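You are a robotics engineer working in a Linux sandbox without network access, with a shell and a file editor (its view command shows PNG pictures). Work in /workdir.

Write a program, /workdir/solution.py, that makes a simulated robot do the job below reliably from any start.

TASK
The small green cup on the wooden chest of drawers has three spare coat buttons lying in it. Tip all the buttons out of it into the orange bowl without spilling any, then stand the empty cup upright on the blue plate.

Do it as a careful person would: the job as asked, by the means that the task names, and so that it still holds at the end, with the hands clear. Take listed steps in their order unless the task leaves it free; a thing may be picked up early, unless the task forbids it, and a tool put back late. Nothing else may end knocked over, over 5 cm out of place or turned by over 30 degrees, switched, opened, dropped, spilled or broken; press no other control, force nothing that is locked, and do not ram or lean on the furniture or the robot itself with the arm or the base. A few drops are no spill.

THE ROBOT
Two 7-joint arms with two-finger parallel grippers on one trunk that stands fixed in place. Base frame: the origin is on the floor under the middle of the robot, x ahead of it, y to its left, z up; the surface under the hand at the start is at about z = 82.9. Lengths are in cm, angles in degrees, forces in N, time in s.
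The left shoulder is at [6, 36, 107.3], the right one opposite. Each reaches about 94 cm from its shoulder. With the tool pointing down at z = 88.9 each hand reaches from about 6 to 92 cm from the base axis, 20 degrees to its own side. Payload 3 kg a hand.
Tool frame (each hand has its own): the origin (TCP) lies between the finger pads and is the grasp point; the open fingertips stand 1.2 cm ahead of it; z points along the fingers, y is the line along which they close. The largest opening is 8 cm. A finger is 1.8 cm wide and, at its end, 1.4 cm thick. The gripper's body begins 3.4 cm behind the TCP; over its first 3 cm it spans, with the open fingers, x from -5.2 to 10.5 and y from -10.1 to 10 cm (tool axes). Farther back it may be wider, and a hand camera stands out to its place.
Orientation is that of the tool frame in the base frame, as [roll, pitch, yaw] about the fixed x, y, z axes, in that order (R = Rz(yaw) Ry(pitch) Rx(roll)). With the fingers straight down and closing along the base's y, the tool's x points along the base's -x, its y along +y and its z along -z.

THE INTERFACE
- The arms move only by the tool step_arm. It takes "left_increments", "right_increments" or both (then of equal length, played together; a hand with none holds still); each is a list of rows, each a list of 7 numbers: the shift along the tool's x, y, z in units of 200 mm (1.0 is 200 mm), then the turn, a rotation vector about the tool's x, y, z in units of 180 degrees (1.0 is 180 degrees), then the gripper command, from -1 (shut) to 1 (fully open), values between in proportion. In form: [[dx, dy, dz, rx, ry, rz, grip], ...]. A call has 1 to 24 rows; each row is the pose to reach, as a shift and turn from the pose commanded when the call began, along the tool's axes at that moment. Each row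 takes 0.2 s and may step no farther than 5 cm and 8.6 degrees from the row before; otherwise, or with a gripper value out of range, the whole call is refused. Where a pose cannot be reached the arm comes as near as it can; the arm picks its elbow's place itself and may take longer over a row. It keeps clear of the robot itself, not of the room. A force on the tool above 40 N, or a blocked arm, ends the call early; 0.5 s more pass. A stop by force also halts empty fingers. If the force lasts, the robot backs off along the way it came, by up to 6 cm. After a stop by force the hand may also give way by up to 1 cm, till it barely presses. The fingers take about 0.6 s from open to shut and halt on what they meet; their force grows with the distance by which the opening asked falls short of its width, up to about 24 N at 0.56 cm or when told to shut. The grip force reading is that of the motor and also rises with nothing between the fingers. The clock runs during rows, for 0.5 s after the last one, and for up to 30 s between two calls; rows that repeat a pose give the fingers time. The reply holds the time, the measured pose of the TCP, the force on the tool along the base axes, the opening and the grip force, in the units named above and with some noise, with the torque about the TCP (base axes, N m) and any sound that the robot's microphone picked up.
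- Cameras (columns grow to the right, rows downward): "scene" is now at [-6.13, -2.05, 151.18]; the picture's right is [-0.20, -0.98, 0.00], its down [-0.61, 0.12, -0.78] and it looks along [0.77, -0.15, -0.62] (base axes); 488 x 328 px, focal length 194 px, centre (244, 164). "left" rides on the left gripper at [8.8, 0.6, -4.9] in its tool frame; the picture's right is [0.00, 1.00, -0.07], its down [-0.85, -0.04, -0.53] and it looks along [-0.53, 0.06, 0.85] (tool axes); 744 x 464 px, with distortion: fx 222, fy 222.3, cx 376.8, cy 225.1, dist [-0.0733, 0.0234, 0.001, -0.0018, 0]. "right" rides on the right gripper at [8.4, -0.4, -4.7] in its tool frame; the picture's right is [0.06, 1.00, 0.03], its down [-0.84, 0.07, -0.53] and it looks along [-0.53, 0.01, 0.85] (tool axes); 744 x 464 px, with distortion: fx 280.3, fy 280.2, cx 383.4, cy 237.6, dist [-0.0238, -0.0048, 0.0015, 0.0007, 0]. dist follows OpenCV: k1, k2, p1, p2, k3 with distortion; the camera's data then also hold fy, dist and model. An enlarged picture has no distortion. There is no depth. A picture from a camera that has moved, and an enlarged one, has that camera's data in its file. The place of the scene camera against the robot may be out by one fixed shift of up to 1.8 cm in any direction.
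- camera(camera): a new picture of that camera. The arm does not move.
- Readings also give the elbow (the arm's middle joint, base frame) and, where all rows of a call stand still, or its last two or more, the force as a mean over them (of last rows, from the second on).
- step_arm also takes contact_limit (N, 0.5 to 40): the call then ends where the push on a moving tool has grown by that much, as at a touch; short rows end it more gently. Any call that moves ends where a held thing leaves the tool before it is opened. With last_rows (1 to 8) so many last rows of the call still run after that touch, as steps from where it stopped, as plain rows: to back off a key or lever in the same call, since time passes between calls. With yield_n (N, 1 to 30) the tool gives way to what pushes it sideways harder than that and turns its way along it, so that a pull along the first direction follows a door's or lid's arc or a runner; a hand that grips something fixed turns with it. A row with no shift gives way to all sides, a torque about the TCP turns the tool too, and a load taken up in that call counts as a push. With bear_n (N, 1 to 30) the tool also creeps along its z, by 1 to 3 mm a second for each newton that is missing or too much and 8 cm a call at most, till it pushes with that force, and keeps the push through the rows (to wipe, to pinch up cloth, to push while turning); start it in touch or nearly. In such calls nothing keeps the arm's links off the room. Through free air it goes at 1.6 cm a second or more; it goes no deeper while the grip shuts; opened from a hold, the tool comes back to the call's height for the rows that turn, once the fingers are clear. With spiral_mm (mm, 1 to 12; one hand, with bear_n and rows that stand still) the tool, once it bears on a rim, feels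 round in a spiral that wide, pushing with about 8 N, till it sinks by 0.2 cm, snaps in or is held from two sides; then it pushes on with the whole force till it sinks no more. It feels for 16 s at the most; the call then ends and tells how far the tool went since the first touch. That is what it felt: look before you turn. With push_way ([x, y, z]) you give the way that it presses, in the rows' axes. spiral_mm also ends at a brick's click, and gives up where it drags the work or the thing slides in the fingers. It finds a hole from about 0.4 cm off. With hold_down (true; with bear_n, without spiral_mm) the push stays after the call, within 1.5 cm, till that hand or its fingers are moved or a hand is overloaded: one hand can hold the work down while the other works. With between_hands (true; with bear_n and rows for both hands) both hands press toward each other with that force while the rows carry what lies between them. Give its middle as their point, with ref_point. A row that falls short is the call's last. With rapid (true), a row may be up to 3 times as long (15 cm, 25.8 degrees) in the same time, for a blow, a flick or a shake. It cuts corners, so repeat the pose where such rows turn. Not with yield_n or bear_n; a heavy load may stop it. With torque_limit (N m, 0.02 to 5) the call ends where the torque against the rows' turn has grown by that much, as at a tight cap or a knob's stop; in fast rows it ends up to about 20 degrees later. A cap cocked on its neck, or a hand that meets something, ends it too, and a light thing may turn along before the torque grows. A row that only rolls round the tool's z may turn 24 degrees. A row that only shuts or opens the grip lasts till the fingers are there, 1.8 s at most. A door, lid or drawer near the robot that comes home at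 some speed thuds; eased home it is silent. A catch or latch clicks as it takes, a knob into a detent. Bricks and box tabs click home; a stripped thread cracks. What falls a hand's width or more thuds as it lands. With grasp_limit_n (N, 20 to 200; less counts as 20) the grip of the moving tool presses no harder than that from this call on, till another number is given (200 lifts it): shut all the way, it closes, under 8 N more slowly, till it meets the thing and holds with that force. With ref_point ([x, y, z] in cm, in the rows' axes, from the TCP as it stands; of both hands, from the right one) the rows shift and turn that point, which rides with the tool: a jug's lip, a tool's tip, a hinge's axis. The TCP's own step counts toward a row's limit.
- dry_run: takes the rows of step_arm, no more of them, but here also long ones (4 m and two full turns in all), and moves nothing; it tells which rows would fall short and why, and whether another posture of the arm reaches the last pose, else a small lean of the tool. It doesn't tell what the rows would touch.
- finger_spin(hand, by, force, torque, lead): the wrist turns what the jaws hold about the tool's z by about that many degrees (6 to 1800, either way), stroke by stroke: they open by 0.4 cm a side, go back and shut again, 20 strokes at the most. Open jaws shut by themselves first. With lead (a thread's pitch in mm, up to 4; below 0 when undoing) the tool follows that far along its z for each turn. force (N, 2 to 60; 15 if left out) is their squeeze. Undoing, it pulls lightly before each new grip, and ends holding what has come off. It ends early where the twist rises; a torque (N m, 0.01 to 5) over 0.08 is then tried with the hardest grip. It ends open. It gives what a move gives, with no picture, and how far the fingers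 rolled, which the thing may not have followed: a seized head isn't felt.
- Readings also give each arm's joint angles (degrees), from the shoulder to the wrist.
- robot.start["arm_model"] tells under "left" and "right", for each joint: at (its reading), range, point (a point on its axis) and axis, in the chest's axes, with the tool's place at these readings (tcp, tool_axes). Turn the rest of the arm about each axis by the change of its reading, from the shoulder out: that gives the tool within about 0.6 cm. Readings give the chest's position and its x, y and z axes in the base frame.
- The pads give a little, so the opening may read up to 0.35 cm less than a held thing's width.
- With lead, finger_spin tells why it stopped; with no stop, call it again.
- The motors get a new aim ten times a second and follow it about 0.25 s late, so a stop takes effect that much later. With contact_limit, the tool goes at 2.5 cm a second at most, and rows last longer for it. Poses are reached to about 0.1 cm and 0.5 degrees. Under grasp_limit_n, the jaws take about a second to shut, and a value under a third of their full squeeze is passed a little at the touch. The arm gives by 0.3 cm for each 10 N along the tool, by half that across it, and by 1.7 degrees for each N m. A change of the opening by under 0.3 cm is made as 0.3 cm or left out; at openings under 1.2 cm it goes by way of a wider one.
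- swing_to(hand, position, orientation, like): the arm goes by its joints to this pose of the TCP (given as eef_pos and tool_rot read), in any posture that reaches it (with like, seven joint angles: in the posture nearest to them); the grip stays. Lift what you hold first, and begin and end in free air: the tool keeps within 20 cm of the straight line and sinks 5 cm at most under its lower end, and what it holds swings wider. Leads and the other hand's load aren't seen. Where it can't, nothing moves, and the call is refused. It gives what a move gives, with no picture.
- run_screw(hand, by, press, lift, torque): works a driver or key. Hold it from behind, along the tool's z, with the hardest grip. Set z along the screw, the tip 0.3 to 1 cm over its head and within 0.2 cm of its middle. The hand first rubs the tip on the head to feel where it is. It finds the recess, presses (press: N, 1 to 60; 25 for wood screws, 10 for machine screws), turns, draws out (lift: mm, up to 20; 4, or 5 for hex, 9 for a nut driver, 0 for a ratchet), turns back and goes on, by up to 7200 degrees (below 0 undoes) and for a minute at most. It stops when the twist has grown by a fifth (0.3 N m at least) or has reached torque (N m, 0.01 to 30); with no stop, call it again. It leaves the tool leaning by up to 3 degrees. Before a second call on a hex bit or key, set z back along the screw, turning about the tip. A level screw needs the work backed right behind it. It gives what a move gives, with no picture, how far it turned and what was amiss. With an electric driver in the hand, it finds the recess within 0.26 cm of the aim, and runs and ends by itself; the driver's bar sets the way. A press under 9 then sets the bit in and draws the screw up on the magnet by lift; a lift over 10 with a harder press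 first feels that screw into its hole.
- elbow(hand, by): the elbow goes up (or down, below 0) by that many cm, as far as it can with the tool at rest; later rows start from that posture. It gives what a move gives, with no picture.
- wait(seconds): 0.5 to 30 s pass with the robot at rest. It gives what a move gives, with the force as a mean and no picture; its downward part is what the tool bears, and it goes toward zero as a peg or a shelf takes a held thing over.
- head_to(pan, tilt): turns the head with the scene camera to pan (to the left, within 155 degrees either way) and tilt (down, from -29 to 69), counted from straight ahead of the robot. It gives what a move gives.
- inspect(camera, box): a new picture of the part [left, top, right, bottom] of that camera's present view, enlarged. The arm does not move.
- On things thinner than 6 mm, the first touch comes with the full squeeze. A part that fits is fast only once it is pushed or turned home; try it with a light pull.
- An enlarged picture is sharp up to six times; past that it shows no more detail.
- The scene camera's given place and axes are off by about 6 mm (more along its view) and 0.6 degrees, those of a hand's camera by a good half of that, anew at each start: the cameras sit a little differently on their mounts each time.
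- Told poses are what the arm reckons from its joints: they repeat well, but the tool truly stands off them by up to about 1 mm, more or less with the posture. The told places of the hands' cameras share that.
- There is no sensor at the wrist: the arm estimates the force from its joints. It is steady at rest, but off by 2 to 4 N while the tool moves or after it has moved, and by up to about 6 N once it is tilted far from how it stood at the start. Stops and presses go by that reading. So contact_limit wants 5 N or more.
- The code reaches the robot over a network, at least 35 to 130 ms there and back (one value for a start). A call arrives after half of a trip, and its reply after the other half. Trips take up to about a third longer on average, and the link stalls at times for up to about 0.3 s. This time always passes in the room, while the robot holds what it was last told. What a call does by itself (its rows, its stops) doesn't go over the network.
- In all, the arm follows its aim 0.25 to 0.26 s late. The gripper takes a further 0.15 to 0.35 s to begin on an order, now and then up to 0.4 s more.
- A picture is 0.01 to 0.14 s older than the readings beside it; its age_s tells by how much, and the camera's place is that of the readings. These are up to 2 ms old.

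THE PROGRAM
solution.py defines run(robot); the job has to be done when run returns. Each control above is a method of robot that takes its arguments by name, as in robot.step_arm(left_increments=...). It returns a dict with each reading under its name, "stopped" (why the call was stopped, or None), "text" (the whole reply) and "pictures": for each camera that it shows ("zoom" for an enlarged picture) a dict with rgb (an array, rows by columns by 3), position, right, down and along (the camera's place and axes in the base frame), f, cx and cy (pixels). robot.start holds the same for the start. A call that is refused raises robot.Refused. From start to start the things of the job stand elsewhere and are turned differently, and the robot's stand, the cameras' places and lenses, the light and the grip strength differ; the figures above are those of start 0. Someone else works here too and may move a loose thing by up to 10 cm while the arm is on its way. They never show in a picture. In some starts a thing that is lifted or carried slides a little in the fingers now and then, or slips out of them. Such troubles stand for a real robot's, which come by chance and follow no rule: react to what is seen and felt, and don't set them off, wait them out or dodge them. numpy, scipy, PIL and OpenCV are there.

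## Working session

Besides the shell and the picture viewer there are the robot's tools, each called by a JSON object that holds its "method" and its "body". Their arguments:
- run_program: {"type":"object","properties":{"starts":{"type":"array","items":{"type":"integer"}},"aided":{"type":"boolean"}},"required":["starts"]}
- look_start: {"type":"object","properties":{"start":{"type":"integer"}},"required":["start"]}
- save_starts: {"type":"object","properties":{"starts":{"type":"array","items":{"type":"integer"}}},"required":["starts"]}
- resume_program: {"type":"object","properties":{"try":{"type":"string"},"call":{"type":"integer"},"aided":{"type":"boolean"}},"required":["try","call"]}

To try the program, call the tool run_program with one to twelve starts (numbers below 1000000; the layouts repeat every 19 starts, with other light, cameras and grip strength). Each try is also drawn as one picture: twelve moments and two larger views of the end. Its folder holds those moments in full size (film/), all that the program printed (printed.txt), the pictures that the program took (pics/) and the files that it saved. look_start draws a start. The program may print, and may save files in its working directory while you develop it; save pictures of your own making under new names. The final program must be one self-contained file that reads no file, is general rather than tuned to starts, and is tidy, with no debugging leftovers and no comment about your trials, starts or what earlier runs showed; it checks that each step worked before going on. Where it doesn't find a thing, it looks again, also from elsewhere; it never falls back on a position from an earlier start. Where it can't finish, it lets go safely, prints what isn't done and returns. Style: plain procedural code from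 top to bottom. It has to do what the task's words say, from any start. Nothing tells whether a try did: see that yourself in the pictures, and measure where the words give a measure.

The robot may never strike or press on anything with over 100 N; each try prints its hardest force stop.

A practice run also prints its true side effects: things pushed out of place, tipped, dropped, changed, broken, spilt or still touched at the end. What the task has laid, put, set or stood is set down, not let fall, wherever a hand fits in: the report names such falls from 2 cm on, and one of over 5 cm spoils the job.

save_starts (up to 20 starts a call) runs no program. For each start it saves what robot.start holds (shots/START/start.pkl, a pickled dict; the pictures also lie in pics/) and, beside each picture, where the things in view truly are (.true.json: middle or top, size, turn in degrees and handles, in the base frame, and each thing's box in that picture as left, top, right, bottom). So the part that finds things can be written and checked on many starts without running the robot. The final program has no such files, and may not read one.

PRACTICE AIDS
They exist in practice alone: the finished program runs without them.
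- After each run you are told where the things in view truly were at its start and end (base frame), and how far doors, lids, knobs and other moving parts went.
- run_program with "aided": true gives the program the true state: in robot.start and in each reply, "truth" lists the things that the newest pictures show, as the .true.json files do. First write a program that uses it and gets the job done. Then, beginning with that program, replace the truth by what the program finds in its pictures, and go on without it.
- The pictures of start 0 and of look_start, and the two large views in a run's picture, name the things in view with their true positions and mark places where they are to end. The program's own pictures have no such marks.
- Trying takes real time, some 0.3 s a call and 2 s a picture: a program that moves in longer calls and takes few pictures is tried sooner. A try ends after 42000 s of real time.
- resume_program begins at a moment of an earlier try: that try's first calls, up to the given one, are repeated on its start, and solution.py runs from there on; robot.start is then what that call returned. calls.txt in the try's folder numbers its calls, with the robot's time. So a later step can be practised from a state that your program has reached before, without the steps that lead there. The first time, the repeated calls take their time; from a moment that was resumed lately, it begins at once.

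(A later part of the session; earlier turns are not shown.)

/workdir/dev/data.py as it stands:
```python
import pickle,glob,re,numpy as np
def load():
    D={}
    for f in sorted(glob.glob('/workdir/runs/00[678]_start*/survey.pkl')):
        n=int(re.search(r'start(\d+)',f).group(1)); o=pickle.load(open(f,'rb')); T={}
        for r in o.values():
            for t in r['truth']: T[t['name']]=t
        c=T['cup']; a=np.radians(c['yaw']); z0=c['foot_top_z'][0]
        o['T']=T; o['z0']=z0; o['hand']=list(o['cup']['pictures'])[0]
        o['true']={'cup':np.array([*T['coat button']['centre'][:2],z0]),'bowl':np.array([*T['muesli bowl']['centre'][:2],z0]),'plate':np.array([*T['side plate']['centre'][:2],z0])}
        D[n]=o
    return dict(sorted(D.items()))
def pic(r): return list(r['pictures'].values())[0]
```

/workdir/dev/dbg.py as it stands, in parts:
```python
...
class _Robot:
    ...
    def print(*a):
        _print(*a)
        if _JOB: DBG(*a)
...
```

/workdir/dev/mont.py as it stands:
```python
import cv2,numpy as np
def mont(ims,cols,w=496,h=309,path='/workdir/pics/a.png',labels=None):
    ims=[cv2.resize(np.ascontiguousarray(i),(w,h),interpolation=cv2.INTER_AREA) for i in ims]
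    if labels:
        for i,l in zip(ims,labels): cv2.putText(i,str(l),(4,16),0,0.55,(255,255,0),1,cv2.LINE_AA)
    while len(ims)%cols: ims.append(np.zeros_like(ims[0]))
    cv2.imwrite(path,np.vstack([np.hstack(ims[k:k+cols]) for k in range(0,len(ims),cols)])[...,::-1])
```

```bash
cd /workdir && cat src/2_see.py
```

```text
# ---------------------------------------------------------------- pictures

def camera_axes(picture):
    return np.stack([picture["right"], picture["down"], picture["along"]], axis=1)


def lens_of(picture):
    matrix = [[picture["f"], 0, picture["cx"] - 0.5],
              [0, picture.get("fy", picture["f"]), picture["cy"] - 0.5], [0, 0, 1]]
    return np.array(matrix), np.array(picture.get("dist", np.zeros(5)), float)


def project(picture, points):
    matrix, (k1, k2, p1, p2, k3) = lens_of(picture)
    local = (points - picture["position"]) @ camera_axes(picture)
    slope = local[..., :2] / np.maximum(local[..., 2:], 1e-3)
    x, y = np.moveaxis(np.clip(slope, -2, 2), -1, 0)
    rr = np.minimum(x * x + y * y, 3.5)
    skew = np.stack([2 * p1 * x * y + p2 * (rr + 2 * x * x), 2 * p2 * x * y + p1 * (rr + 2 * y * y)], -1)
    bent = slope * (1 + rr * (k1 + rr * (k2 + rr * k3)))[..., None] + skew
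    return bent * matrix.diagonal()[:2] + matrix[:2, 2]


def sample(picture, image, points):
    """The image's values where these points appear, and whether they are in view."""
    u, v = np.moveaxis(np.round(project(picture, points)).astype(int), -1, 0)
    rows, columns = image.shape[:2]
    seen = (u >= 0) & (u < columns) & (v >= 0) & (v < rows)
    return image[np.clip(v, 0, rows - 1), np.clip(u, 0, columns - 1)], seen


def shows(picture, mask, points):
    return np.logical_and(*sample(picture, mask, points))


def on_level(picture, slope, z):
    ray = camera_axes(picture) @ [*slope, 1.0]
    return picture["position"] + ray * (z - picture["position"][2]) / min(ray[2], -1e-3)


def white_of(picture):
    """The camera's colour cast, from the palest part of a picture that shows the wall."""
    pixels = picture["rgb"][::3, ::3].reshape(-1, 3).astype(float)
    pixels = pixels[pixels.max(axis=1) < 250]
    palest = pixels[pixels.min(axis=1) >= np.percentile(pixels.min(axis=1), 80)]
    return np.median(unit(palest), axis=0) * np.sqrt(3)


def developed(job, camera, picture):
    """Add white-balanced log colours: red over green, green over blue, the blue's level, the cup's hue."""
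    smooth = cv2.GaussianBlur(picture["rgb"].astype(np.float32), (0, 0), 0.8)
    r, g, b = np.moveaxis(np.log(smooth / job["white"][camera] + 6), -1, 0)
    green = np.minimum(g - b, 1.0) - 2 * abs(r - g + 0.03)
    return dict(picture, camera=camera, red=r - g, yellow=g - b, light=b, green=green)


def take(job, camera):
    return developed(job, camera, job["robot"].camera(camera=camera)["pictures"][camera])


def enlarge(job, picture, middle, radius):
    """An enlarged picture of a ball in the camera's present view; the same picture if that is no gain."""
    corners = middle + radius * np.stack(combinations(*[(-0.8, 0.8)] * 3), axis=1)
    pixels = np.clip(project(picture, corners), 0, picture["rgb"].shape[1::-1]).astype(int)
    low, high = pixels.min(axis=0), pixels.max(axis=0)
    if min(high - low) < 12 or high[1] - low[1] > 0.6 * len(picture["rgb"]):
        return picture
    reply = job["robot"].inspect(camera=picture["camera"], box=low.tolist() + high.tolist())
    return developed(job, picture["camera"], reply["pictures"]["zoom"])


# ---------------------------------------------------------------- finding the things

def find_dish(picture, name, near, within):
    """The bowl or plate by its round rim: (share of the rim that shows, place of the foot)."""
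    radius, height = ROUGH_SIZE[name]
    warmth = picture["red"] + picture["yellow"]
    if name == "plate":
        inside, outside = warmth < -0.3, warmth > -0.3
    else:
        inside = (abs(warmth) < 0.4) & (picture["light"] > np.percentile(picture["light"], 15) + 0.3)
        orange = np.exp(picture["light"]) * np.expm1(warmth) * (picture["red"] > 0.1)
        outside = ndimage.maximum_filter((warmth > 0.45) & (orange > 12), 3)
    steps = np.arange(-within, within, 0.3)
    pad = int(radius / 0.3) + 4
    steps = np.r_[steps[0] + 0.3 * np.arange(-pad, 0), steps, steps[-1] + 0.3 * np.arange(1, pad + 1)]
    grid = near + np.stack(np.meshgrid(steps, steps, [height], indexing="ij"), axis=-1)[:, :, 0]
    inside, outside = shows(picture, inside, grid), shows(picture, outside, grid)

    def shifted(mask, by):
        i, j = pad + np.round(by[:2] / 0.3).astype(int)
        return mask[i:i - 2 * pad, j:j - 2 * pad]

    share = np.mean([shifted(inside, (radius - 1.5) * way) & shifted(inside, (radius - 0.7) * way)
                     & (shifted(outside, (radius + 0.2) * way) | shifted(outside, (radius + 0.6) * way))
                     for way in circle(1.0, 48)], axis=0)
    peak = np.unravel_index(ndimage.gaussian_filter(share, 1.0).argmax(), share.shape)
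    return share[peak], grid[pad:, pad:][peak] - height * UP


def cup_rings(scale):
    radius, height = ROUGH_SIZE["cup"]
    return scale * np.concatenate([circle(radius - 0.3), circle(radius) + 0.3 * UP,
                                   circle(radius) + height * UP])


def green_outlines(picture):
    for level in (0.15, 0.3, 0.45, 0.6):
        mask = cv2.morphologyEx((picture["green"] > level).astype(np.uint8), cv2.MORPH_CLOSE, np.ones((3, 3)))
        for contour in cv2.findContours(mask, cv2.RETR_LIST, cv2.CHAIN_APPROX_NONE)[0]:
            if cv2.contourArea(contour, oriented=True) < -60:
                yield contour[:, 0]


def slopes_of(picture, outline):
    """Ray slopes of an outline, without the stretches along the picture's border."""
    inner = ((outline > 1) & (outline < np.array(picture["rgb"].shape[1::-1]) - 2)).all(axis=1)
    pixels = outline[inner][::1 + len(outline) // 250] if inner.any() else outline
    return cv2.undistortPoints(pixels[:, None].astype(float), *lens_of(picture))[:, 0]


def encloses(picture, outline, point):
    return cv2.pointPolygonTest(cv2.convexHull(outline), project(picture, point).tolist(), False) > 0


def misfit(picture, slopes, points, mount=np.zeros(6)):
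    """How far rays pass outside the silhouette of these points, given an error of the camera's mount."""
    local = (points - picture["position"]) @ camera_axes(picture) - mount[:3]
    local = local @ Rotation.from_rotvec(mount[3:], degrees=True).as_matrix()
    edges = ConvexHull(local[:, :2] / np.maximum(local[:, 2:], 1.0)).equations
    return (slopes @ edges[:, :2].T + edges[:, 2]).max(axis=1) * local[:, 2].mean()


def softened(errors, scale):
    """Residuals that weigh like a few measurements and give little weight to the handle or glints."""
    return np.sign(errors) * np.sqrt(np.log1p((errors / scale) ** 2) * 20 / len(errors))


def fit_outline(picture, outline, points_for, count):
    """Lay the silhouette of points_for(x) on an outline, with x small: (share of its edge that is met, x)."""
    slopes, x = slopes_of(picture, outline), np.zeros(count)
    for softness in (0.4, 0.12):
        x = least_squares(lambda v: np.r_[softened(misfit(picture, slopes, points_for(v)), softness), v],
                          x, max_nfev=15).x
    pixels = np.clip(project(picture, points_for(x)), -3000, 3000).round().astype(np.int32)
    leeway = 3 + 0.35 * picture["f"] / norm(points_for(x).mean(axis=0) - picture["position"])
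    seen, edge = np.zeros((2,) + picture["green"].shape, np.uint8)
    cv2.polylines(seen, [outline], True, 1, int(leeway))
    cv2.polylines(edge, [cv2.convexHull(pixels)], True, 1)
    return (seen & edge).sum() / max(edge.sum(), 1), x


def find_cup(picture, near, within):
    """The standing cup: (share of its edge that shows, place of the foot, slopes of the outline)."""
    radius, height = ROUGH_SIZE["cup"]
    rings, spread, best = cup_rings(1.0), np.array([2.0, 2.0, 0.7]), (0.0, near, None)
    for outline in green_outlines(picture):
        slopes, foot = slopes_of(picture, outline), near
        if not encloses(picture, outline, near + height / 2 * UP):
            foot = on_level(picture, slopes.mean(axis=0), near[2] + height / 2) - height / 2 * UP
        size = cv2.contourArea(cv2.convexHull(slopes.astype(np.float32)))
        size *= dot(foot - picture["position"], picture["along"]) ** 2 / (np.pi * radius ** 2)
        if norm(foot - near) < within and 0.5 < size < 8:
            share, x = fit_outline(picture, outline, lambda v: foot + spread * v[:3] + (1 + 0.02 * v[3]) * rings, 4)
            if share > best[0]:
                best = (share, foot + spread * x[:3] * FLAT, slopes)
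    return best


def sight(picture, name, near, within):
    return find_cup(picture, near, within)[:2] if name == "cup" else find_dish(picture, name, near, within)


def locate(pictures, name, near, within):
    """The place at which the pictures agree best on seeing this thing; None unless two of them do."""
    most, place = 1.05, None
    for _, guess in [sight(picture, name, near, within) for picture in pictures]:
        scores, places = map(np.array, zip(*[sight(picture, name, guess, 6) for picture in pictures]))
        scores[scores < (0.6 if name == "cup" else 0.4)] = 0
        if scores.sum() > most:
            distances = norm([picture["position"] - guess for picture in pictures], axis=1)
            most, place = scores.sum(), np.average(places, axis=0, weights=(scores / distances) ** 4)
    return place


def fit_cup(views, foot):
    """Foot and scale of the standing cup from all its outlines; the cameras may sit slightly off."""
    spread = np.r_[5, 5, 1.5, 0.012, np.full(12, 0.33)]
    guess = np.r_[foot, 1.0, np.zeros(12)]

    def residuals(x, softness):
        value = guess + x * spread
        mounts = {"left": value[4:10], "right": value[10:]}
        points = cup_rings(value[3]) + value[:3]
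        return np.concatenate([softened(misfit(picture, slopes, points, mounts[picture["camera"]]), softness)
                               for picture, slopes in views] + [x])

    x = np.zeros(len(guess))
    for softness in (0.3, 0.08):
        x = least_squares(residuals, x, args=(softness,), max_nfev=25).x
    value = guess + x * spread
    return value[:3], value[3]


def find_handle(pictures, foot):
    """The heading at which the handle's outer bow falls on green in all pictures."""
    yaws = np.arange(0.0, 360.0, 2.0)
    points = foot + cup_balls(1.0)[-6:-1, :3] @ turned(yaws).transpose(0, 2, 1)
    green = [np.clip(sample(picture, picture["green"], points)[0], 0, 0.4) for picture in pictures]
    return yaws[ndimage.gaussian_filter1d(np.mean(green, axis=(0, 2)), 2, mode="wrap").argmax()]


def held_cup_shift(picture, pose, rings, spread):
    """The cup in the fingers: (share of its edge that shows, how far it is off this pose along its own axes)."""
    def points(x):
        return pose[0] + (rings + spread * x) @ pose[1].T

    fits = [fit_outline(picture, outline, points, 3) for outline in green_outlines(picture)
            if encloses(picture, outline, points(np.zeros(3)).mean(axis=0))]
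    DBG("held fit", [(round(share, 2), spread * x) for share, x in fits])
    share, x = max(fits + [(0.0, np.zeros(3))], key=lambda fit: fit[0])
    return share, spread * x * (share > 0.4)


def count_buttons(picture, bowl):
    """Lay button-sized discs, which may overlap, over whatever is dark or coloured on the bowl's white floor."""
    steps = np.arange(-6, 6.01, 0.1)
    grid = np.stack(np.meshgrid(steps, steps, [1.2], indexing="ij"), axis=-1)[:, :, 0]
    radius, height = ROUGH_SIZE["bowl"]
    rays = picture["position"] - bowl - grid
    through_rim = grid + rays * (height - 1.2) / rays[..., 2:]
    colours, seen = sample(picture, np.dstack([picture[k] for k in ("red", "yellow", "light")]), bowl + grid)
    floor = seen & (norm(through_rim[..., :2], axis=-1) < radius - 1) & (norm(grid[..., :2], axis=-1) < 5)
    if not floor.any():
        return 0
    change = colours - np.median(colours[floor], axis=0)
    marked = floor & ((norm(change[..., :2], axis=-1) > 0.3) | (change[..., 2] < -0.7))
    marked = ndimage.binary_opening(marked, iterations=2).astype(np.float32)
    disc = (norm(grid[48:-48, 48:-48, :2], axis=-1) < BUTTON_RADIUS).astype(np.float32)
    fits = cv2.filter2D(marked, -1, disc / disc.sum()) > 0.75
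    count = 0
    while True:
        gain = cv2.filter2D(marked, -1, disc / disc.sum()) * fits
        if gain.max() < 0.18:
            return count
        count += 1
        marked[norm(grid - grid.reshape(-1, 3)[gain.argmax()], axis=-1) < BUTTON_RADIUS + 0.15] = 0


# ---------------------------------------------------------------- the map of the chest's top

def remember_view(job, picture):
    """Keep a hand camera's picture with masks of what looks like the top's wood and what is black."""
    around = np.concatenate([job[name] + circle(ROUGH_SIZE[name][0] + gap)
                             for name in ROUGH_SIZE for gap in (2, 4, 6)])
    colours = np.dstack([picture[k] for k in ("red", "yellow", "light")])
    values, seen = sample(picture, colours, around)
    values = values[seen & (values[:, 0] > 0.15)]
    if len(values) < 30:
        return
    red, yellow, light = usual = np.median(values, axis=0)
    brighter = (colours - usual).sum(axis=-1)
    reddish = picture["red"] > 0.5 * red
    wood = reddish & (picture["light"] < light + 0.6) & (picture["yellow"] < yellow + 0.4) & (brighter > -1)
    wood = cv2.erode(cv2.medianBlur(wood.astype(np.uint8), 3), np.ones((3, 3))) > 0
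    job["views"].append(dict(picture, wood=wood, black=~reddish & (brighter < 0.1)))


def any_view_shows(job, kind, points):
    return np.any([shows(view, view[kind], points) for view in job["views"]], axis=0)


def cells(rows, columns):
    return np.stack(np.meshgrid(np.arange(rows), np.arange(columns), [0.0], indexing="ij"), -1)[:, :, 0]


def largest_patch(mask):
    labels, count = ndimage.label(mask)
    if count == 0:
        raise RuntimeError("the top of the chest is not in view")
    return labels == np.bincount(labels[mask]).argmax()


def find_back_edge(job):
    """The frame of a 1 cm grid on the top whose row 80 lies along the back edge, by the wall."""
    middle = np.append(np.mean([job[name][:2] for name in ROUGH_SIZE], axis=0), job["top"])
    points = middle + cells(121, 121) - [60, 60, 0]
    wood = largest_patch(ndimage.binary_opening(any_view_shows(job, "wood", points), np.ones((3, 3))))
    rim = points[wood & ~ndimage.binary_erosion(wood)] - middle
    yaws = yaw_of(middle) + np.arange(-70, 70, 0.5)
    depths = rim[norm(rim, axis=1) < 55] @ heading(yaws).T
    farthest = np.percentile(depths, 98, axis=0)
    best = (depths > farthest - 1.2).sum(axis=0).argmax()
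    axes = turned(yaws[best])
    return middle + axes @ [farthest[best] - 80, -90, 0], axes


def map_room(job, pictures):
    """Space is free where a camera looks through it onto bare wood; the rest may hold something."""
    for picture in pictures:
        remember_view(job, picture)
    origin, axes = find_back_edge(job)
    points = origin + cells(81, 181) @ axes.T
    wood = any_view_shows(job, "wood", points)
    footprints = [(job["cup"], 4.5), (job["cup"] + 5 * heading(job["handle"]), 2.8),
                  (job["bowl"], 8.5), (job["plate"], 11.5)]
    known = np.any([norm((points - foot)[..., :2], axis=-1) < r for foot, r in footprints], axis=0)
    across = largest_patch((wood | known)[45:78].mean(axis=0) > 0.25)
    overhead = [v for v in job["views"] if dot(v["position"] - origin, axes[:, 0]) > 35] or job["views"]
    wooden, seen = np.moveaxis([sample(v, v["wood"], points[:, across]) for v in overhead], 1, 0)
    solid = ((wooden | known[:, across]) & seen).sum(axis=(0, 2)) > 0.45 * seen.sum(axis=(0, 2))
    solid[60:] = True
    top = np.outer(largest_patch(solid), across)
    inland = ndimage.distance_transform_edt(top) - ndimage.distance_transform_edt(~top)
    top = ndimage.binary_erosion(top)
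    top[79:] = False
    covered = top & ~wood & ~known
    free = any_view_shows(job, "wood", points[covered][:, None] + np.arange(33)[:, None] * UP)
    free[:, 30:] = True
    heights = np.zeros(top.shape)
    heights[covered] = (free[:, :-2] & free[:, 1:-1] & free[:, 2:]).argmax(axis=1)
    heights[-1, 0] = 1
    black = ndimage.binary_closing(covered & any_view_shows(job, "black", points), np.ones((3, 3)))
    depth = ndimage.distance_transform_edt(black)
    if depth.max() > 5.5:    # the wide black foot of a table lamp, whose shade the map cannot show
        job["lamp"] = points.reshape(-1, 3)[depth.argmax()]
    job["room"] = {"origin": origin, "axes": axes, "inland": inland,
                   "distance": ndimage.distance_transform_edt(np.arange(45) >= heights[..., None]) - 0.7,
                   "spots": points[::3, ::3][ndimage.distance_transform_edt(top)[::3, ::3] > 7]}
```

```bash
cd /workdir && ls runs | tail -14; cat dev/dbg.py; cat dev/ed.py; cat dev/summ.py; cat runs/027_start6045/log.txt | cut -c1-220 | head -150
```

```text
022_start5010
022_start5011
027_start5000
027_start6018
027_start6020
027_start6025
027_start6035
027_start6045
027_start6050
027_start6054
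027_start6057
027_start6063
027_start6073
027_start6076




import time as _t, pickle as _p
np.set_printoptions(precision=2,suppress=True,linewidth=200,legacy='1.25')
_LOG=[]; _PICS=[]; _T={}; _JOB={}
def DBG(*a):
    s=' '.join(str(round(float(x),2) if isinstance(x,(float,np.floating)) else x) for x in a)
    if _JOB: _LOG.append(s)
    else: print(s)
def NOTE(job):
    hand=__import__('sys')._getframe(2).f_locals.get('hand','right')
    r=job['readings']; t=r['text']; heard=[l for l in t.splitlines() if 'heard' in l]
    q=np.array(r[hand+'_joint angles']); m=posture(job[hand],now(job,hand))['joints']
    DBG('      t',r['time'],hand[0],np.array(r[hand+'_eef_pos']),'w',r[hand+'_width'],r[hand+'_grasp_force'],'F',np.array(r[hand+'_wrist_force']),'q',q.round().astype(int),'dq',abs(q-m).max().round(),r['stopped'] or '',*heard)
def TRUTH(job,what):
    if not _T: DBG('  est',what,*[job[k] for k in ROUGH_SIZE],job['handle'],job['scale']); return
    c=_T['cup']
    if what=='held':
        foot,ax=compose(now(job,job['holder']),inverse(job['hold']))
        DBG('  err held',foot+ax@[1.95,0,3.25]-c['centre'],'hold',job['hold'][0],'lean',np.degrees(np.arctan2(-job['hold'][1][2,0],-job['hold'][1][2,2]))); return
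    cup=np.array([*(np.array(c['centre'])-1.95*heading(np.array(c['yaw'])))[:2],c['foot_top_z'][0]])
    DBG('  err',what,'cup',job['cup']-cup,(job['handle']-c['yaw']+180)%360-180,job['scale'],'bowl',(job['bowl']-_T['muesli bowl']['centre'])[:2],'plate',(job['plate']-_T['side plate']['centre'])[:2])
class _Robot:
    def __init__(s,r): s.r=r
    def __getattr__(s,k):
        v=getattr(s.r,k)
        if k not in('camera','inspect'): return v
        def f(**kw):
            import sys
            r=v(**kw); fr=sys._getframe(1); names=[]
            while fr and len(names)<5: names.append(fr.f_code.co_name); fr=fr.f_back
            job=sys._getframe(1).f_locals.get('job')
            for t in r.get('truth') or []: _T[t['name']]=t
            p=dict(list(r['pictures'].values())[0]); p['rgb']=cv2.imencode('.png',p['rgb'])[1]
            _PICS.append(dict(kind=k,camera=kw['camera'],stack=names,pic=p,truth=r.get('truth'),readings={a:b for a,b in job['readings'].items() if a not in('pictures','truth','arm_model')},job=__import__('copy').deepcopy({a:b for a,b in job.items() if a in('cup','bowl','plate','top','handle','scale','hold','holder','poured','scene error')})))
            DBG('      pic',len(_PICS)-1,k,kw['camera'],[n for n in names[1:] if n[0]!='<'][:2])
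            return r
        return f
if 'run' in globals():
    _run=run; _print=print
    def print(*a):
        _print(*a)
        if _JOB: DBG(*a)
    def run(robot):
        _JOB['on']=1
        try: _run(_Robot(robot))
        finally:
            open('log.txt','w').write('\n'.join(_LOG)+'\n'); _p.dump(dict(start=robot.start,pics=_PICS),open('pics.pkl','wb'))
def sub(f,a,b):
    f='/workdir/src/'+{1:'1_head.py',2:'2_see.py',3:'3_plan.py',4:'4_run.py'}[f] if isinstance(f,int) else f
    s=open(f).read(); assert s.count(a)==1,(f,a,s.count(a)); open(f,'w').write(s.replace(a,b))
def cut(f,a,b,new):
    f='/workdir/src/'+{1:'1_head.py',2:'2_see.py',3:'3_plan.py',4:'4_run.py'}[f]
    s=open(f).read(); i=s.index(a); j=s.index(b,i) if b else len(s); open(f,'w').write(s[:i]+new+s[j:])
import sys,glob,re
for pre in sys.argv[1:]:
  for f in sorted(glob.glob(f'/workdir/runs/{pre}*/log.txt')):
    L=open(f).read().splitlines(); out=[]
    for i,l in enumerate(L):
        s=l.strip()
        if s.startswith('plan'): w=s.split(); out.append(f'\n    {w[1][0].upper()} y{w[3]} l{w[5]} c{w[-1]}')
        elif s.startswith('err hover'): out.append('hov'+re.sub(r'\s+',' ',s[s.index('['):s.index(']')+1]))
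        elif s.startswith('slide'): out.append('s'+s[:-1].split()[-1])
        elif s.startswith('tilt') and s.endswith(' 1'): out.append('thud'+s.split()[1][:3])
        elif s.startswith('touch'): out.append('touch'+s.split()[-1]+('' if 'True' in s else 'NO'))
        elif s.startswith('recheck'):
            w=s.split()
            if float(w[3])>0.03 or float(w[5])>2.5: out.append(s)
        elif s.startswith(('REFUSED','Trouble','MISSING','FOUND','buttons','Not','FAKE')): out.append('<'+s+'>')
        elif 'stopped' in s and not L[i+1].strip().startswith('touch'): out.append('<<'+s[s.index('stopped'):][:80]+'>>')
        elif 'heard' in s and not L[i+1].strip().startswith('tilt'): out.append('<<'+s[s.index('heard'):][:80]+'>>')
    dq=max(float(m) for m in re.findall(r'dq ([\d.]+)','\n'.join(L)))
    print(f.split('/')[-2],'dq',dq,*out)
      pic 0 camera left ['find_things', 'survey']
      pic 1 camera right ['find_things', 'survey']
      pic 2 camera scene ['find_things', 'survey']
  cup sightings [(0.91, 0.39), (0.82, 1.89)]
      t 5.7 l [ 45.99  39.95 120.22] w 7.99 0.0 F [ 0.6  0.4 -0.3] q [-11 -33  -1 133  14  74 -70] dq 1.0 
      t 8.8 r [ 79.48 -21.66 114.36] w 7.99 0.0 F [ 0.4 -1.3  0.9] q [ 16  28   2  74 -29  67 -95] dq 2.0 
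      t 10.0 r [ 81.32 -19.32 113.58] w 7.99 0.1 F [ 0.2 -0.9  1.3] q [  17   33    3   69  -33   67 -106] dq 3.0 
      pic 3 camera right ['look_from_above', 'survey']
  dish plate 1.0 2.2
  cup sightings [(0.41, 3.93)]
      t 11.5 r [ 75.2    0.65 113.58] w 7.99 0.0 F [ 1.3 -2.1  1.9] q [  34   36    0   63  -31   69 -108] dq 0.0 
      pic 4 camera right ['look_from_above', 'survey']
  dish bowl 0.96 2.02
  cup sightings [(0.78, 1.05)]
      t 14.8 r [ 45.99 -40.05 120.23] w 7.99 0.1 F [ 2.6 -0.5  1.4] q [ -9 -36  -1 136  11  69 -50] dq 1.0 
      t 17.4 l [ 78.54  10.51 112.92] w 7.99 0.1 F [-0.3  0.5  0.8] q [  22   30    2   76  -32   59 -113] dq 2.0 
      pic 5 camera left ['look_from_above', 'survey']
      pic 6 inspect left ['survey', 'attempt']
  cup sightings [(1.0, 1.52)]
  err survey cup [ 0.49  0.49 -1.29] -2.0 0.97 bowl [0.24 0.2 ] plate [0.36 0.22]
plan left yaw -142.5 lean 43.0 direct True cost 10.32
      t 23.2 l [82.5  12.12 91.72] w 7.99 0.1 F [ 0.2 -0.1  0. ] q [ 13  45   2  82  58  32 -89] dq 2.0 
      pic 7 camera left ['pick_up', 'handle_cup']
  cup sightings [(0.78, 0.2)]
  err hover cup [-0.02  0.43 -0.23] -4.0 0.96 bowl [0.24 0.2 ] plate [0.36 0.22]
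      t 25.4 l [82.07 12.08 91.62] w 7.99 0.1 F [0.7 0.3 1. ] q [ 13  45   2  83  58  34 -90] dq 2.0 
      t 28.8 l [82.05 12.07 86.81] w 7.99 0.1 F [ 0.7  0.8 -0.4] q [ 12  50   5  81  59  31 -94] dq 5.0 
      t 30.6 l [82.07 12.09 86.78] w 6.29 28.2 F [0.3 0.  0.3] q [ 12  50   4  81  59  31 -94] dq 4.0 
      pic 8 camera left ['pick_up', 'handle_cup']
held fit [(0.72, array([ 0.39, -0.49, -0.16])), (0.71, array([ 0.26, -0.59, -0.12])), (0.62, array([ 0.18, -0.67, -0.1 ])), (0.53, array([ 0.17, -0.72, -0.1 ]))]
      t 32.3 l [82.08 12.06 88.79] w 6.29 27.5 F [ 0.1  0.  -2.6] q [ 12  48   4  82  58  32 -92] dq 4.0 
      pic 9 camera left ['update_hold', 'check_hold']
held fit [(0.75, array([-0.19, -0.1 ,  0.13])), (0.72, array([-0.21, -0.16,  0.12])), (0.69, array([-0.2 , -0.22,  0.11])), (0.55, array([-0.13, -0.29,  0.1 ]))]
  slide [-0.19 -0.1   0.13]
  err held [ 0.05  0.43 -0.18] hold [0.16 0.12 5.43] lean 43.0
  pour cost 4.19
      t 33.7 l [82.05 11.39 95.46] w 6.29 28.0 F [ 0.5  0.1 -1.4] q [ 13  42   2  83  54  36 -86] dq 2.0 
      t 34.9 l [81.   -0.04 95.84] w 6.29 27.6 F [-0.2  0.8 -2.8] q [ 20  50   2  69  48  44 -84] dq 2.0 
      t 35.7 l [80.93 -1.13 95.87] w 6.29 27.9 F [ 0.7  1.2 -2. ] q [ 20  51   3  67  48  44 -83] dq 3.0 
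      pic 10 camera left ['update_hold', 'check_hold']
held fit [(0.73, array([-0.24, -0.07,  0.12])), (0.73, array([-0.26, -0.13,  0.1 ])), (0.69, array([-0.26, -0.18,  0.11])), (0.52, array([-0.02, -0.31,  0.12]))]
  slide [-0.26 -0.13  0.1 ]
  err held [ 0.12  0.37 -0.21] hold [0.16 0.12 5.43] lean 43.0
      pic 11 camera right ['seems_moved', 'bring_over_bowl']
  recheck bowl right 0.0 0.79 0.73
      pic 12 camera scene ['seems_moved', 'bring_over_bowl']
  recheck bowl scene 0.0 0.79 1.4
      t 37.6 l [81.86  0.87 95.87] w 6.29 27.8 F [-0.5 -1.4 -2.7] q [ 24  50   0  66  11  42 -71] dq 0.0 
      t 39.3 l [82.51  1.72 95.8 ] w 6.29 28.0 F [ 0.3 -0.3 -2. ] q [ 27  52   0  63 -28  46 -57] dq 0.0 
      t 40.7 l [82.57  1.32 95.87] w 6.29 28.4 F [ 0.2 -0.4 -0.6] q [ 31  55   0  60 -54  54 -50] dq 0.0 
      t 41.7 l [82.47  1.02 95.86] w 6.29 27.8 F [ 0.5 -0.3 -1.6] q [ 34  56  -3  60 -58  55 -50] dq 3.0 
      t 42.7 l [82.27  0.69 95.86] w 6.29 28.2 F [-0.4 -0.5 -0.9] q [ 33  57   0  59 -67  59 -49] dq 0.0 
  tilt 97.08 0
      t 43.5 l [82.12  0.42 95.87] w 6.29 27.6 F [ 0.3 -0.3 -0.7] q [ 35  57  -2  59 -71  61 -48] dq 2.0 
  tilt 102.83 0
      t 44.4 l [82.    0.18 95.87] w 6.29 28.2 F [ 0.3 -0.8  0.1] q [ 36  58  -1  60 -78  63 -48] dq 1.0  heard: thud, thud
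  tilt 109.16 2
      t 45.3 l [81.81 -0.22 95.89] w 6.29 27.6 F [ 0.3 -0.5 -0.4] q [ 35  59   1  59 -84  67 -48] dq 1.0 
  tilt 114.9 0
      t 46.2 l [81.67 -0.44 95.9 ] w 6.29 27.8 F [-0.6 -0.9 -0.7] q [ 37  60  -1  60 -88  68 -48] dq 1.0 
  tilt 120.38 0
      t 47.0 l [81.46 -0.77 95.9 ] w 6.29 28.0 F [ 0.3 -0.4 -0.3] q [ 38  61  -1  60 -93  70 -48] dq 1.0 
  tilt 126.06 0
      t 47.9 l [81.32 -0.96 95.9 ] w 6.29 28.0 F [ 1.1 -0.3  0.7] q [ 40  62  -4  61 -97  72 -48] dq 4.0 
  tilt 131.74 0
      t 48.8 l [81.11 -1.18 95.9 ] w 6.29 28.0 F [ 1.8  0.2 -0.1] q [  40   63   -2   62 -103   75  -49] dq 2.0 
  tilt 136.94 0
      t 49.7 l [80.9  -1.31 95.87] w 6.29 28.0 F [ 0.2  0.9 -1. ] q [  40   63   -2   63 -109   77  -50] dq 2.0 
  tilt 141.7 0
      t 51.2 l [80.91 -1.3  95.87] w 6.29 27.8 F [ 0.3  1.1 -1.1] q [  40   63   -2   63 -109   77  -50] dq 2.0 
      t 52.6 l [81.83 -0.15 95.84] w 6.29 28.1 F [ 0.8 -0.2 -0.7] q [ 36  59   1  59 -84  67 -48] dq 1.0 
      t 54.0 l [82.55  1.29 95.87] w 6.29 28.1 F [-0.9 -0.4 -1.9] q [ 31  55   0  60 -54  54 -51] dq 0.0 
      t 55.6 l [82.45  1.68 95.93] w 6.29 27.6 F [ 0.6 -0.9 -2.4] q [ 26  51   1  64 -22  45 -59] dq 1.0 
      t 56.5 l [82.28  1.52 95.9 ] w 6.29 28.4 F [-0.4  0.2 -1.6] q [ 26  51  -1  65 -12  43 -62] dq 1.0 
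      t 58.9 l [ 72.35  -3.06 100.24] w 6.29 28.0 F [-0.1  0.5 -2.4] q [  30   43    2   65   -6   67 -131] dq 2.0 
      pic 13 camera left ['look_from_above', 'pour']
  bowl for count 0.69 [ 0.  -0.6  0. ]
      pic 14 inspect left ['count_arrivals', 'pour']
  buttons 3
  stand cost 6.32
      t 60.7 l [72.92  5.99 97.12] w 6.29 28.1 F [ 1.1  0.  -2. ] q [  16   43    3   70   25   74 -123] dq 3.0 
      t 61.9 l [73.22 11.1  94.58] w 6.29 27.6 F [ 0.9 -0.1 -2.5] q [   9   44    2   76   42   76 -118] dq 2.0 
      t 62.7 l [73.22 11.1  90.8 ] w 6.29 28.2 F [ 1.2 -0.4 -1.4] q [   8   47    3   76   42   73 -120] dq 3.0 
      pic 15 camera left ['update_hold', 'set_down']
held fit [(0.73, array([-0.24, -0.07,  0.11])), (0.73, array([-0.24, -0.12,  0.09])), (0.69, array([-0.25, -0.19,  0.07])), (0.3, array([ 0.27, -0.38, -0.31]))]
  slide [-0.24 -0.07  0.11]
  err held [ 0.23  0.28 -0.18] hold [0.16 0.12 5.43] lean 43.0
      t 64.2 l [73.24 11.11 88.95] w 6.29 27.6 F [ 0.9  0.9 -1.4] q [   8   48    3   76   42   72 -121] dq 3.0 
      t 67.7 l [73.18 11.09 86.79] w 6.29 27.8 F [ 1.4 -0.2 -0.4] q [   8   50    4   76   42   70 -122] dq 4.0 stopped in row 14 (left hand): the force on the tool changed by as much as was asked; the commanded pose now
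  touch True -0.01
      t 69.4 l [73.18 11.09 86.79] w 7.99 0.0 F [ 1.7  0.  -0.3] q [   8   50    4   76   42   70 -122] dq 4.0 
      t 71.2 l [73.18 11.09 92.84] w 7.99 0.1 F [ 0.1 -0.1 -0.6] q [   8   45    4   76   41   74 -119] dq 4.0 
      t 74.1 l [ 45.93  40.04 121.41] w 7.99 0.0 F [ 0.1 -0.3 -0.1] q [-11 -33   0 132  14  75 -69] dq 1.0 
      pic 16 camera left ['find_things', 'survey']
      pic 17 camera right ['find_things', 'survey']
      pic 18 camera scene ['find_things', 'survey']
  cup sightings [(0.96, 0.1), (1.0, 0.91)]
      t 78.8 r [ 82.4  -20.41 114.33] w 7.99 0.0 F [-0.5 -2.   1.9] q [  14   30    2   74  -28   56 -123] dq 2.0 
      pic 19 camera right ['look_from_above', 'survey']
  dish plate 1.0 0.41
  cup sightings [(0.64, 1.33)]
      t 80.3 r [ 76.93   0.38 114.34] w 7.99 0.1 F [ 0.6 -1.8  1.4] q [  31   34    1   67  -28   59 -123] dq 1.0 
      pic 20 camera right ['look_from_above', 'survey']
  dish bowl 0.94 0.81
  cup sightings [(0.75, 1.4)]
  bowl for count 0.94 [0. 0. 0.]
      pic 21 inspect right ['count_arrivals', 'survey']
  buttons 3
      t 83.5 r [ 45.99 -40.02 120.98] w 7.99 0.1 F [0.9 0.4 1.7] q [ -9 -35  -1 135  11  70 -50] dq 1.0 
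      t 85.9 l [ 69.92   8.47 113.57] w 7.99 0.1 F [ 0.   0.8 -1.1] q [ 29  20   2  87 -34  68 -93] dq 2.0 
      pic 22 camera left ['look_from_above', 'survey']
      pic 23 inspect left ['survey', 'attempt']
  cup sightings [(1.0, 1.36)]
  err survey cup [ 0.45  0.43 -1.  ] -2.0 0.96 bowl [-0.18  0.25] plate [0.15 0.31]
plan right yaw -225.0 lean -50.0 direct True cost 2.55
      t 91.7 l [ 45.96  40.05 120.6 ] w 7.99 0.1 F [0.9 0.  0. ] q [-10 -33  -1 133  14  74 -69] dq 2.0 
      t 95.0 r [73.08 11.05 91.37] w 7.99 0.1 F [ 2.4 -2.1  1.1] q [ 40  50   0  75 -66  41 -80] dq 0.0 
      pic 24 camera right ['pick_up', 'handle_cup']
  cup sightings [(0.97, 0.27)]
  err hover cup [ 0.61  0.46 -1.2 ] 0.0 0.95 bowl [-0.18  0.25] plate [0.15 0.31]
      t 97.3 r [73.35 10.94 90.02] w 7.99 0.0 F [ 0.8 -2.5  1.8] q [ 39  51  -1  75 -68  38 -79] dq 1.0 
      t 100.6 r [73.16 10.97 86.46] w 7.99 0.0 F [ 0.3 -0.7  1.9] q [ 40  55  -2  73 -70  37 -77] dq 2.0 stopped in row 13 (right hand): the force on the tool changed by as much as was asked; the commanded pose now lies 
Trouble: the hand touched something on its way down to the cup
      t 102.1 r [73.2  11.01 91.97] w 7.99 0.2 F [ 0.  -0.4  1.3] q [ 39  49   0  76 -67  39 -81] dq 0.0 
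      t 105.3 r [ 45.94 -40.05 120.36] w 7.99 0.2 F [ 0.3 -0.9  1.2] q [ -9 -36  -1 136  11  69 -50] dq 1.0 
      pic 25 camera left ['find_things', 'survey']
      pic 26 camera right ['find_things', 'survey']
      pic 27 camera scene ['find_things', 'survey']
  cup sightings [(0.98, 0.73), (1.0, 1.41)]
      t 110.2 r [ 83.35 -20.08 114.09] w 7.99 0.1 F [-1.5 -2.1  0.6] q [  14   32    3   71  -29   57 -123] dq 3.0 
      pic 28 camera right ['look_from_above', 'survey']
  dish plate 1.0 0.81
  cup sightings [(0.99, 1.25)]
      t 111.6 r [ 77.86   0.73 114.13] w 7.99 0.1 F [ 1.1 -1.   1.3] q [  31   37    1   64  -27   59 -124] dq 1.0 
      pic 29 camera right ['look_from_above', 'survey']
  dish bowl 0.94 1.77
  cup sightings [(0.79, 1.32)]
  bowl for count 0.94 [0. 0. 0.]
      pic 30 inspect right ['count_arrivals', 'survey']
  buttons 3
      t 114.7 r [ 45.96 -40.08 120.78] w 7.99 0.0 F [ 0.  -0.3  2.5] q [ -9 -35  -1 135  11  70 -50] dq 1.0 
      t 117.8 l [ 70.09   8.39 113.45] w 7.99 0.1 F [0.1 0.1 0. ] q [ 29  20   2  86 -34  68 -93] dq 2.0 
      pic 31 camera left ['look_from_above', 'survey']
      pic 32 inspect left ['survey', 'attempt']
  cup sightings [(1.0, 1.1)]
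  err survey cup [ 0.38  0.44 -0.96] -2.0 0.97 bowl [-0.1   0.15] plate [0.2  0.33]
plan right yaw -225.0 lean -50.0 direct True cost 3.51
      t 123.3 l [ 46.03  40.02 120.61] w 7.99 0.1 F [ 0.7 -0.1 -0.7] q [-10 -33  -1 133  13  74 -68] dq 1.0 
      t 126.5 r [73.16 11.1  91.38] w 7.99 0.1 F [ 1.3 -2.1  2.6] q [ 40  50   0  74 -67  41 -80] dq 0.0 
      pic 33 camera right ['pick_up', 'handle_cup']
```

```bash
cd /workdir && cat dev/load.py; python - <<'E'
import json,glob,numpy as np
out=[]
for d in sorted(glob.glob('shots/*'),key=lambda s:int(s.split('/')[-1])):
    for f in glob.glob(d+'/pics/*scene*.true.json'):
        t=json.load(open(f))
        ts=t if isinstance(t,list) else t.get('things',t)
        for x in ts:
            if x['name']=='cup': out.append((d,x)); 
print(out[0])
for d,x in out[:90]: print(d.split('/')[-1],x.get('size'),round(x['foot_top_z'][1]-x['foot_top_z'][0],2),x['foot_top_z'][0],end=' | ')
E
ls runs | cut -c1-3 | uniq -c; df -h /workdir | tail -1
```

```text
import sys,time,os
from data import *
from mont import mont
exec(''.join(open('/workdir/src/'+f).read() for f in sorted(os.listdir('/workdir/src')) if f.endswith('.py'))+open('/workdir/dev/dbg.py').read())

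def run_pics(name):
    d=pickle.load(open(f'/workdir/runs/{name}/pics.pkl','rb'))
    for e in d['pics']: e['pic']['rgb']=cv2.imdecode(e['pic']['rgb'],1); e['pic']['camera']=e['camera']
    return d

import glob
def all_runs(*pre):
    for p in pre:
        for f in sorted(glob.glob(f'/workdir/runs/{p}_start*')):
            if os.path.exists(f+'/pics.pkl'): yield os.path.basename(f), run_pics(os.path.basename(f))
def true_cup(e):
    c=[t for t in e['truth'] if t['name']=='cup']
    if not c or c[0]['tilt']>3: return None,None
    c=c[0]; return np.array([*(np.array(c['centre'])-1.95*heading(np.array(c['yaw'])))[:2],(sum(c['foot_top_z'])+c['centre'][2])/3-3.25]),c['yaw']
def dev_pic(d,k):
    e=d['pics'][k]
    return developed({'white':{e['camera']:white_of(d['start']['pictures'][e['camera']])}},e['camera'],e['pic'])
def crop(p,c,r,n=240):
    u=project(p,c); h=int(r*p['f']/norm(c-p['position'])); im=cv2.copyMakeBorder(p['rgb'],600,600,600,600,0); u=u.astype(int)+600
    return cv2.resize(im[u[1]-h:u[1]+h,u[0]-h:u[0]+h],(n,n))
def dev0(p): return developed({'white':{0:white_of(p)}},0,p)
import json
def file_pic(run,name):
    b=f'/workdir/runs/{run}/pics/{name}'; p={k:(np.array(v) if isinstance(v,list) else v) for k,v in json.load(open(b+'.json')).items()}
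    p['rgb']=cv2.imread(b+'.png')[...,::-1].copy(); return p
def file_dev(run,name,cam=None):
    cam=cam or name.split('_')[1]
    return developed({'white':{cam:white_of(file_pic(run,'000_'+cam))}},cam,file_pic(run,name))
('shots/0', {'name': 'cup', 'centre': [75.7, 4.4, 86.2], 'size': [10.1, 6.2, 6.5], 'yaw': -82.0, 'tilt': 0, 'foot_top_z': [82.9, 89.4], 'handles': [[76.3, 0.1, 86.6]], 'box': [192, 161, 212, 178]})
0 [10.1, 6.2, 6.5] 6.5 82.9 | 1 [10.1, 6.2, 6.5] 6.5 83.5 | 2 [10.1, 6.2, 6.5] 6.5 82.0 | 3 [10.1, 6.2, 6.5] 6.5 81.6 | 4 [10.1, 6.2, 6.5] 6.5 82.5 | 5 [10.1, 6.2, 6.5] 6.5 82.0 | 6 [10.1, 6.2, 6.5] 6.5 83.1 | 7 [10.1, 6.2, 6.5] 6.5 82.7 | 8 [10.1, 6.2, 6.5] 6.5 81.6 | 9 [10.1, 6.2, 6.5] 6.5 83.2 | 10 [10.1, 6.2, 6.5] 6.5 83.2 | 11 [10.1, 6.2, 6.5] 6.5 82.2 | 12 [10.1, 6.2, 6.5] 6.5 82.0 | 13 [10.1, 6.2, 6.5] 6.5 82.3 | 14 [10.1, 6.2, 6.5] 6.6 81.7 | 15 [10.1, 6.2, 6.5] 6.5 82.3 | 16 [10.1, 6.2, 6.5] 6.5 82.0 | 17 [10.1, 6.2, 6.5] 6.5 81.8 | 18 [10.1, 6.2, 6.5] 6.5 82.8 | 19 [10.1, 6.2, 6.5] 6.5 82.9 | 6000 [10.1, 6.2, 6.5] 6.5 82.3 | 6001 [10.1, 6.2, 6.5] 6.5 82.0 | 6002 [10.1, 6.2, 6.5] 6.5 81.8 | 6003 [10.1, 6.2, 6.5] 6.5 82.8 | 6004 [10.1, 6.2, 6.5] 6.5 82.9 | 6005 [10.1, 6.2, 6.5] 6.5 83.5 | 6006 [10.1, 6.2, 6.5] 6.5 82.0 | 6007 [10.1, 6.2, 6.5] 6.5 81.6 | 6008 [10.1, 6.2, 6.5] 6.5 82.5 | 6009 [10.1, 6.2, 6.5] 6.5 82.0 | 6010 [10.1, 6.2, 6.5] 6.5 83.1 | 6011 [10.1, 6.2, 6.5] 6.5 82.7 | 6012 [10.1, 6.2, 6.5] 6.5 81.6 | 6013 [10.1, 6.2, 6.5] 6.5 83.2 | 6014 [10.1, 6.2, 6.5] 6.5 83.2 | 6015 [10.1, 6.2, 6.5] 6.5 82.2 | 6016 [10.1, 6.2, 6.5] 6.5 82.0 | 6017 [10.1, 6.2, 6.5] 6.5 82.3 | 6018 [10.1, 6.2, 6.5] 6.6 81.7 | 6019 [10.1, 6.2, 6.5] 6.5 82.3 | 6020 [10.1, 6.2, 6.5] 6.5 82.0 | 6021 [10.1, 6.2, 6.5] 6.5 81.8 | 6022 [10.1, 6.2, 6.5] 6.5 82.8 | 6023 [10.1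, 6.2, 6.5] 6.5 82.9 | 6024 [10.1, 6.2, 6.5] 6.5 83.5 | 6025 [10.1, 6.2, 6.5] 6.5 82.0 | 6026 [10.1, 6.2, 6.5] 6.5 81.6 | 6027 [10.1, 6.2, 6.5] 6.5 82.5 | 6028 [10.1, 6.2, 6.5] 6.5 82.0 | 6029 [10.1, 6.2, 6.5] 6.5 83.1 | 6030 [10.1, 6.2, 6.5] 6.5 82.7 | 6031 [10.1, 6.2, 6.5] 6.5 81.6 | 6032 [10.1, 6.2, 6.5] 6.5 83.2 | 6033 [10.1, 6.2, 6.5] 6.5 83.2 | 6034 [10.1, 6.2, 6.5] 6.5 82.2 | 6035 [10.1, 6.2, 6.5] 6.5 82.0 | 6036 [10.1, 6.2, 6.5] 6.5 82.3 | 6037 [10.1, 6.2, 6.5] 6.6 81.7 | 6038 [10.1, 6.2, 6.5] 6.5 82.3 | 6039 [10.1, 6.2, 6.5] 6.5 82.0 | 6040 [10.1, 6.2, 6.5] 6.5 81.8 | 6041 [10.1, 6.2, 6.5] 6.5 82.8 | 6042 [10.1, 6.2, 6.5] 6.5 82.9 | 6043 [10.1, 6.2, 6.5] 6.5 83.5 | 6044 [10.1, 6.2, 6.5] 6.5 82.0 | 6045 [10.1, 6.2, 6.5] 6.5 81.6 | 6046 [10.1, 6.2, 6.5] 6.5 82.5 | 6047 [10.1, 6.2, 6.5] 6.5 82.0 | 6048 [10.1, 6.2, 6.5] 6.5 83.1 | 6049 [10.1, 6.2, 6.5] 6.5 82.7 | 6050 [10.1, 6.2, 6.5] 6.5 81.6 | 6051 [10.1, 6.2, 6.5] 6.5 83.2 | 6052 [10.1, 6.2, 6.5] 6.5 83.2 | 6053 [10.1, 6.2, 6.5] 6.5 82.2 | 6054 [10.1, 6.2, 6.5] 6.5 82.0 | 6055 [10.1, 6.2, 6.5] 6.5 82.3 | 6056 [10.1, 6.2, 6.5] 6.6 81.7 | 6057 [10.1, 6.2, 6.5] 6.5 82.3 | 6058 [10.1, 6.2, 6.5] 6.5 82.0 | 6059 [10.1, 6.2, 6.5] 6.5 81.8 | 6060 [10.1, 6.2, 6.5] 6.5 82.8 | 6061 [10.1, 6.2, 6.5] 6.5 82.9 | 6062 [10.1, 6.2, 6.5] 6.5 83.5 | 6063 [10.1, 6.2, 6.5] 6.5 82.0 | 6064 [10.1, 6.2, 6.5] 6.5 81.6 | 6065 [10.1, 6.2, 6.5] 6.5 82.5 | 6066 [10.1, 6.2, 6.5] 6.5 82.0 | 6067 [10.1, 6.2, 6.5] 6.5 83.1 | 6068 [10.1, 6.2, 6.5] 6.5 82.7 | 6069 [10.1, 6.2, 6.5] 6.5 81.6 |       1 002
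      1 003
      1 004
      1 005
      3 006
     10 007
      8 008
      1 009
     12 010
      2 011
      1 012
      1 013
      6 014
     12 015
     12 016
      8 017
      1 018
      5 019
     12 020
     12 021
     12 022
     12 027
/dev/vda        252G  6.3G   75G   8% /
```

```bash
cd /workdir && for d in runs/02[017]_*; do echo -n "$(basename $d) "; grep -E "err (survey|hover)" $d/log.txt | sed -E 's/.*err (s|h)[a-z]+ cup \[ *([-0-9.]+) +([-0-9.]+) +([-0-9.]+) *\] [-0-9.]+ ([0-9.]+).*/\1\4,\5/' | tr '\n' ' '; grep -oE "w 6\.[0-9]+" $d/log.txt | sort | uniq -c | sort -rn | head -1; done
```

```text
020_start20 s0.43,0.99 h0.03,0.99 s0.33,0.99 h0.11,0.99       5 w 6.17
020_start22 s0.95,1.0 h0.99,1.0 s0.59,1.01 h0.31,1.01 s0.58,1.0      25 w 6.23
020_start23 s0.06,1.0 h-0.05,1.01 s0.73,0.99 h0.49,0.99 s0.4,0.98      44 w 6.22
020_start25 s-0.07,0.99 h0.24,0.99 s0.48,0.99      17 w 6.26
020_start26 s0.05,0.99 h-0.04,0.99 s0.27,0.98 h0.39,0.98 s0.56,0.99      45 w 6.19
020_start27 s-0.33,1.01 h-0.46,1.02 s-0.12,1.01 h0.36,1.0 s-0.34,0.98      14 w 6.26
020_start28 s-0.17,1.01 h-0.18,1.0 s0.22,1.01 h0.09,1.01 s0.58,0.97      28 w 6.3
020_start303 s0.16,1.01 h-0.3,1.01 s0.16,0.99 h0.11,0.99 s0.16,0.97      17 w 6.21
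020_start37 s0.81,1.0 h0.33,1.0 s0.64,0.97 h0.19,0.98 s0.89,0.98      26 w 6.21
020_start45 s0.05,1.0 h-0.18,0.99 s0.06,0.99 h0.31,0.99 s0.48,0.99      41 w 6.19
020_start47 s0.08,1.02 h-0.04,1.01 s0.12,1.0 h0.25,1.0 s0.45,0.98      18 w 6.27
020_start56 s-0.09,0.98 h0.3,0.98 s0.93,0.97 h0.49,0.97 s0.44,0.99      17 w 6.21
021_start0 s-0.02,0.99 h0.38,1.0 s0.3,0.98      24 w 6.29
021_start19 s1.02,1.0 h0.4,1.01 s0.5,0.99      48 w 6.2
021_start20 s0.44,1.0 h0.08,1.0 s0.21,1.0 h-0.07,1.0 s0.16,1.0      18 w 6.21
021_start29 s0.54,1.0 h0.28,1.0 s0.1,0.98      16 w 6.23
021_start3 s0.9,0.98 h0.59,0.99 s0.86,0.99 h0.49,0.99 s0.48,0.97 h0.44,0.97 s0.54,0.98      19 w 6.28
021_start30 s0.57,0.99 h0.05,1.0 s0.41,0.97      55 w 6.27
021_start31 s0.26,1.01 h0.05,1.01 s0.24,0.99      18 w 6.36
021_start32 s0.73,0.98 h0.27,0.98 s0.45,0.98 h0.17,0.98 s0.85,1.0 h0.73,0.99 s0.75,1.0 h0.58,1.0 s0.65,0.99 h0.68,0.98 s0.83,0.99      25 w 6.24
021_start33 s0.18,1.0 h0.26,0.99 s0.82,0.99      17 w 6.23
021_start404 s0.89,1.01 h0.48,1.01 s0.96,0.99 h0.37,1.0 s0.94,0.98      19 w 6.25
021_start7 s0.03,1.0 h0.08,1.0 s0.07,0.99 h0.13,0.99 s0.64,1.0      21 w 6.2
021_start808 s0.01,1.0 h-0.07,1.0 s0.01,1.0 h0.03,1.0 s-0.07,1.0 h-0.1,1.0 s0.45,0.98      23 w 6.2
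027_start5000 s-0.84,0.97 h0.09,0.96       2 w 6.32
027_start6018 s-0.16,0.96 h0.07,0.97 s-0.42,0.97      17 w 6.24
027_start6020 s0.5,0.97 h0.63,0.98 s0.72,1.01 h0.36,1.0 s0.88,1.0 h0.46,1.0 s0.64,0.98      18 w 6.29
027_start6025 s-0.87,0.97 h-0.05,0.97 s-0.49,0.98      13 w 6.23
027_start6035 s0.05,0.97 h-0.08,0.99 s0.09,0.98      20 w 6.32
027_start6045 s-1.29,0.97 h-0.23,0.96 s-1.,0.96 h-1.2,0.95 s-0.96,0.97 h-1.08,0.96 s-0.99,0.96 h-0.73,0.96 s-0.52,0.97      29 w 6.29
027_start6050 s-0.36,0.98 h-0.24,0.98 s-0.28,0.98 h0.33,0.98 s-0.19,0.97      26 w 6.24
027_start6054 s0.03,0.96 h0.18,0.97 s0.13,0.96      19 w 6.32
027_start6057 s-0.42,0.97 h-0.13,0.97 s-0.11,0.97 h0.24,0.97 s-0.08,0.96      28 w 6.2
027_start6063 s-0.35,1.0 h0.26,1.0 s-0.02,1.0      28 w 6.22
027_start6073 s0.08,0.98 h-0.06,0.98 s0.56,0.96      17 w 6.24
027_start6076 s0.76,0.99 h0.21,0.98 s0.2,0.99 h0.45,0.99 s0.6,0.97      25 w 6.34
```

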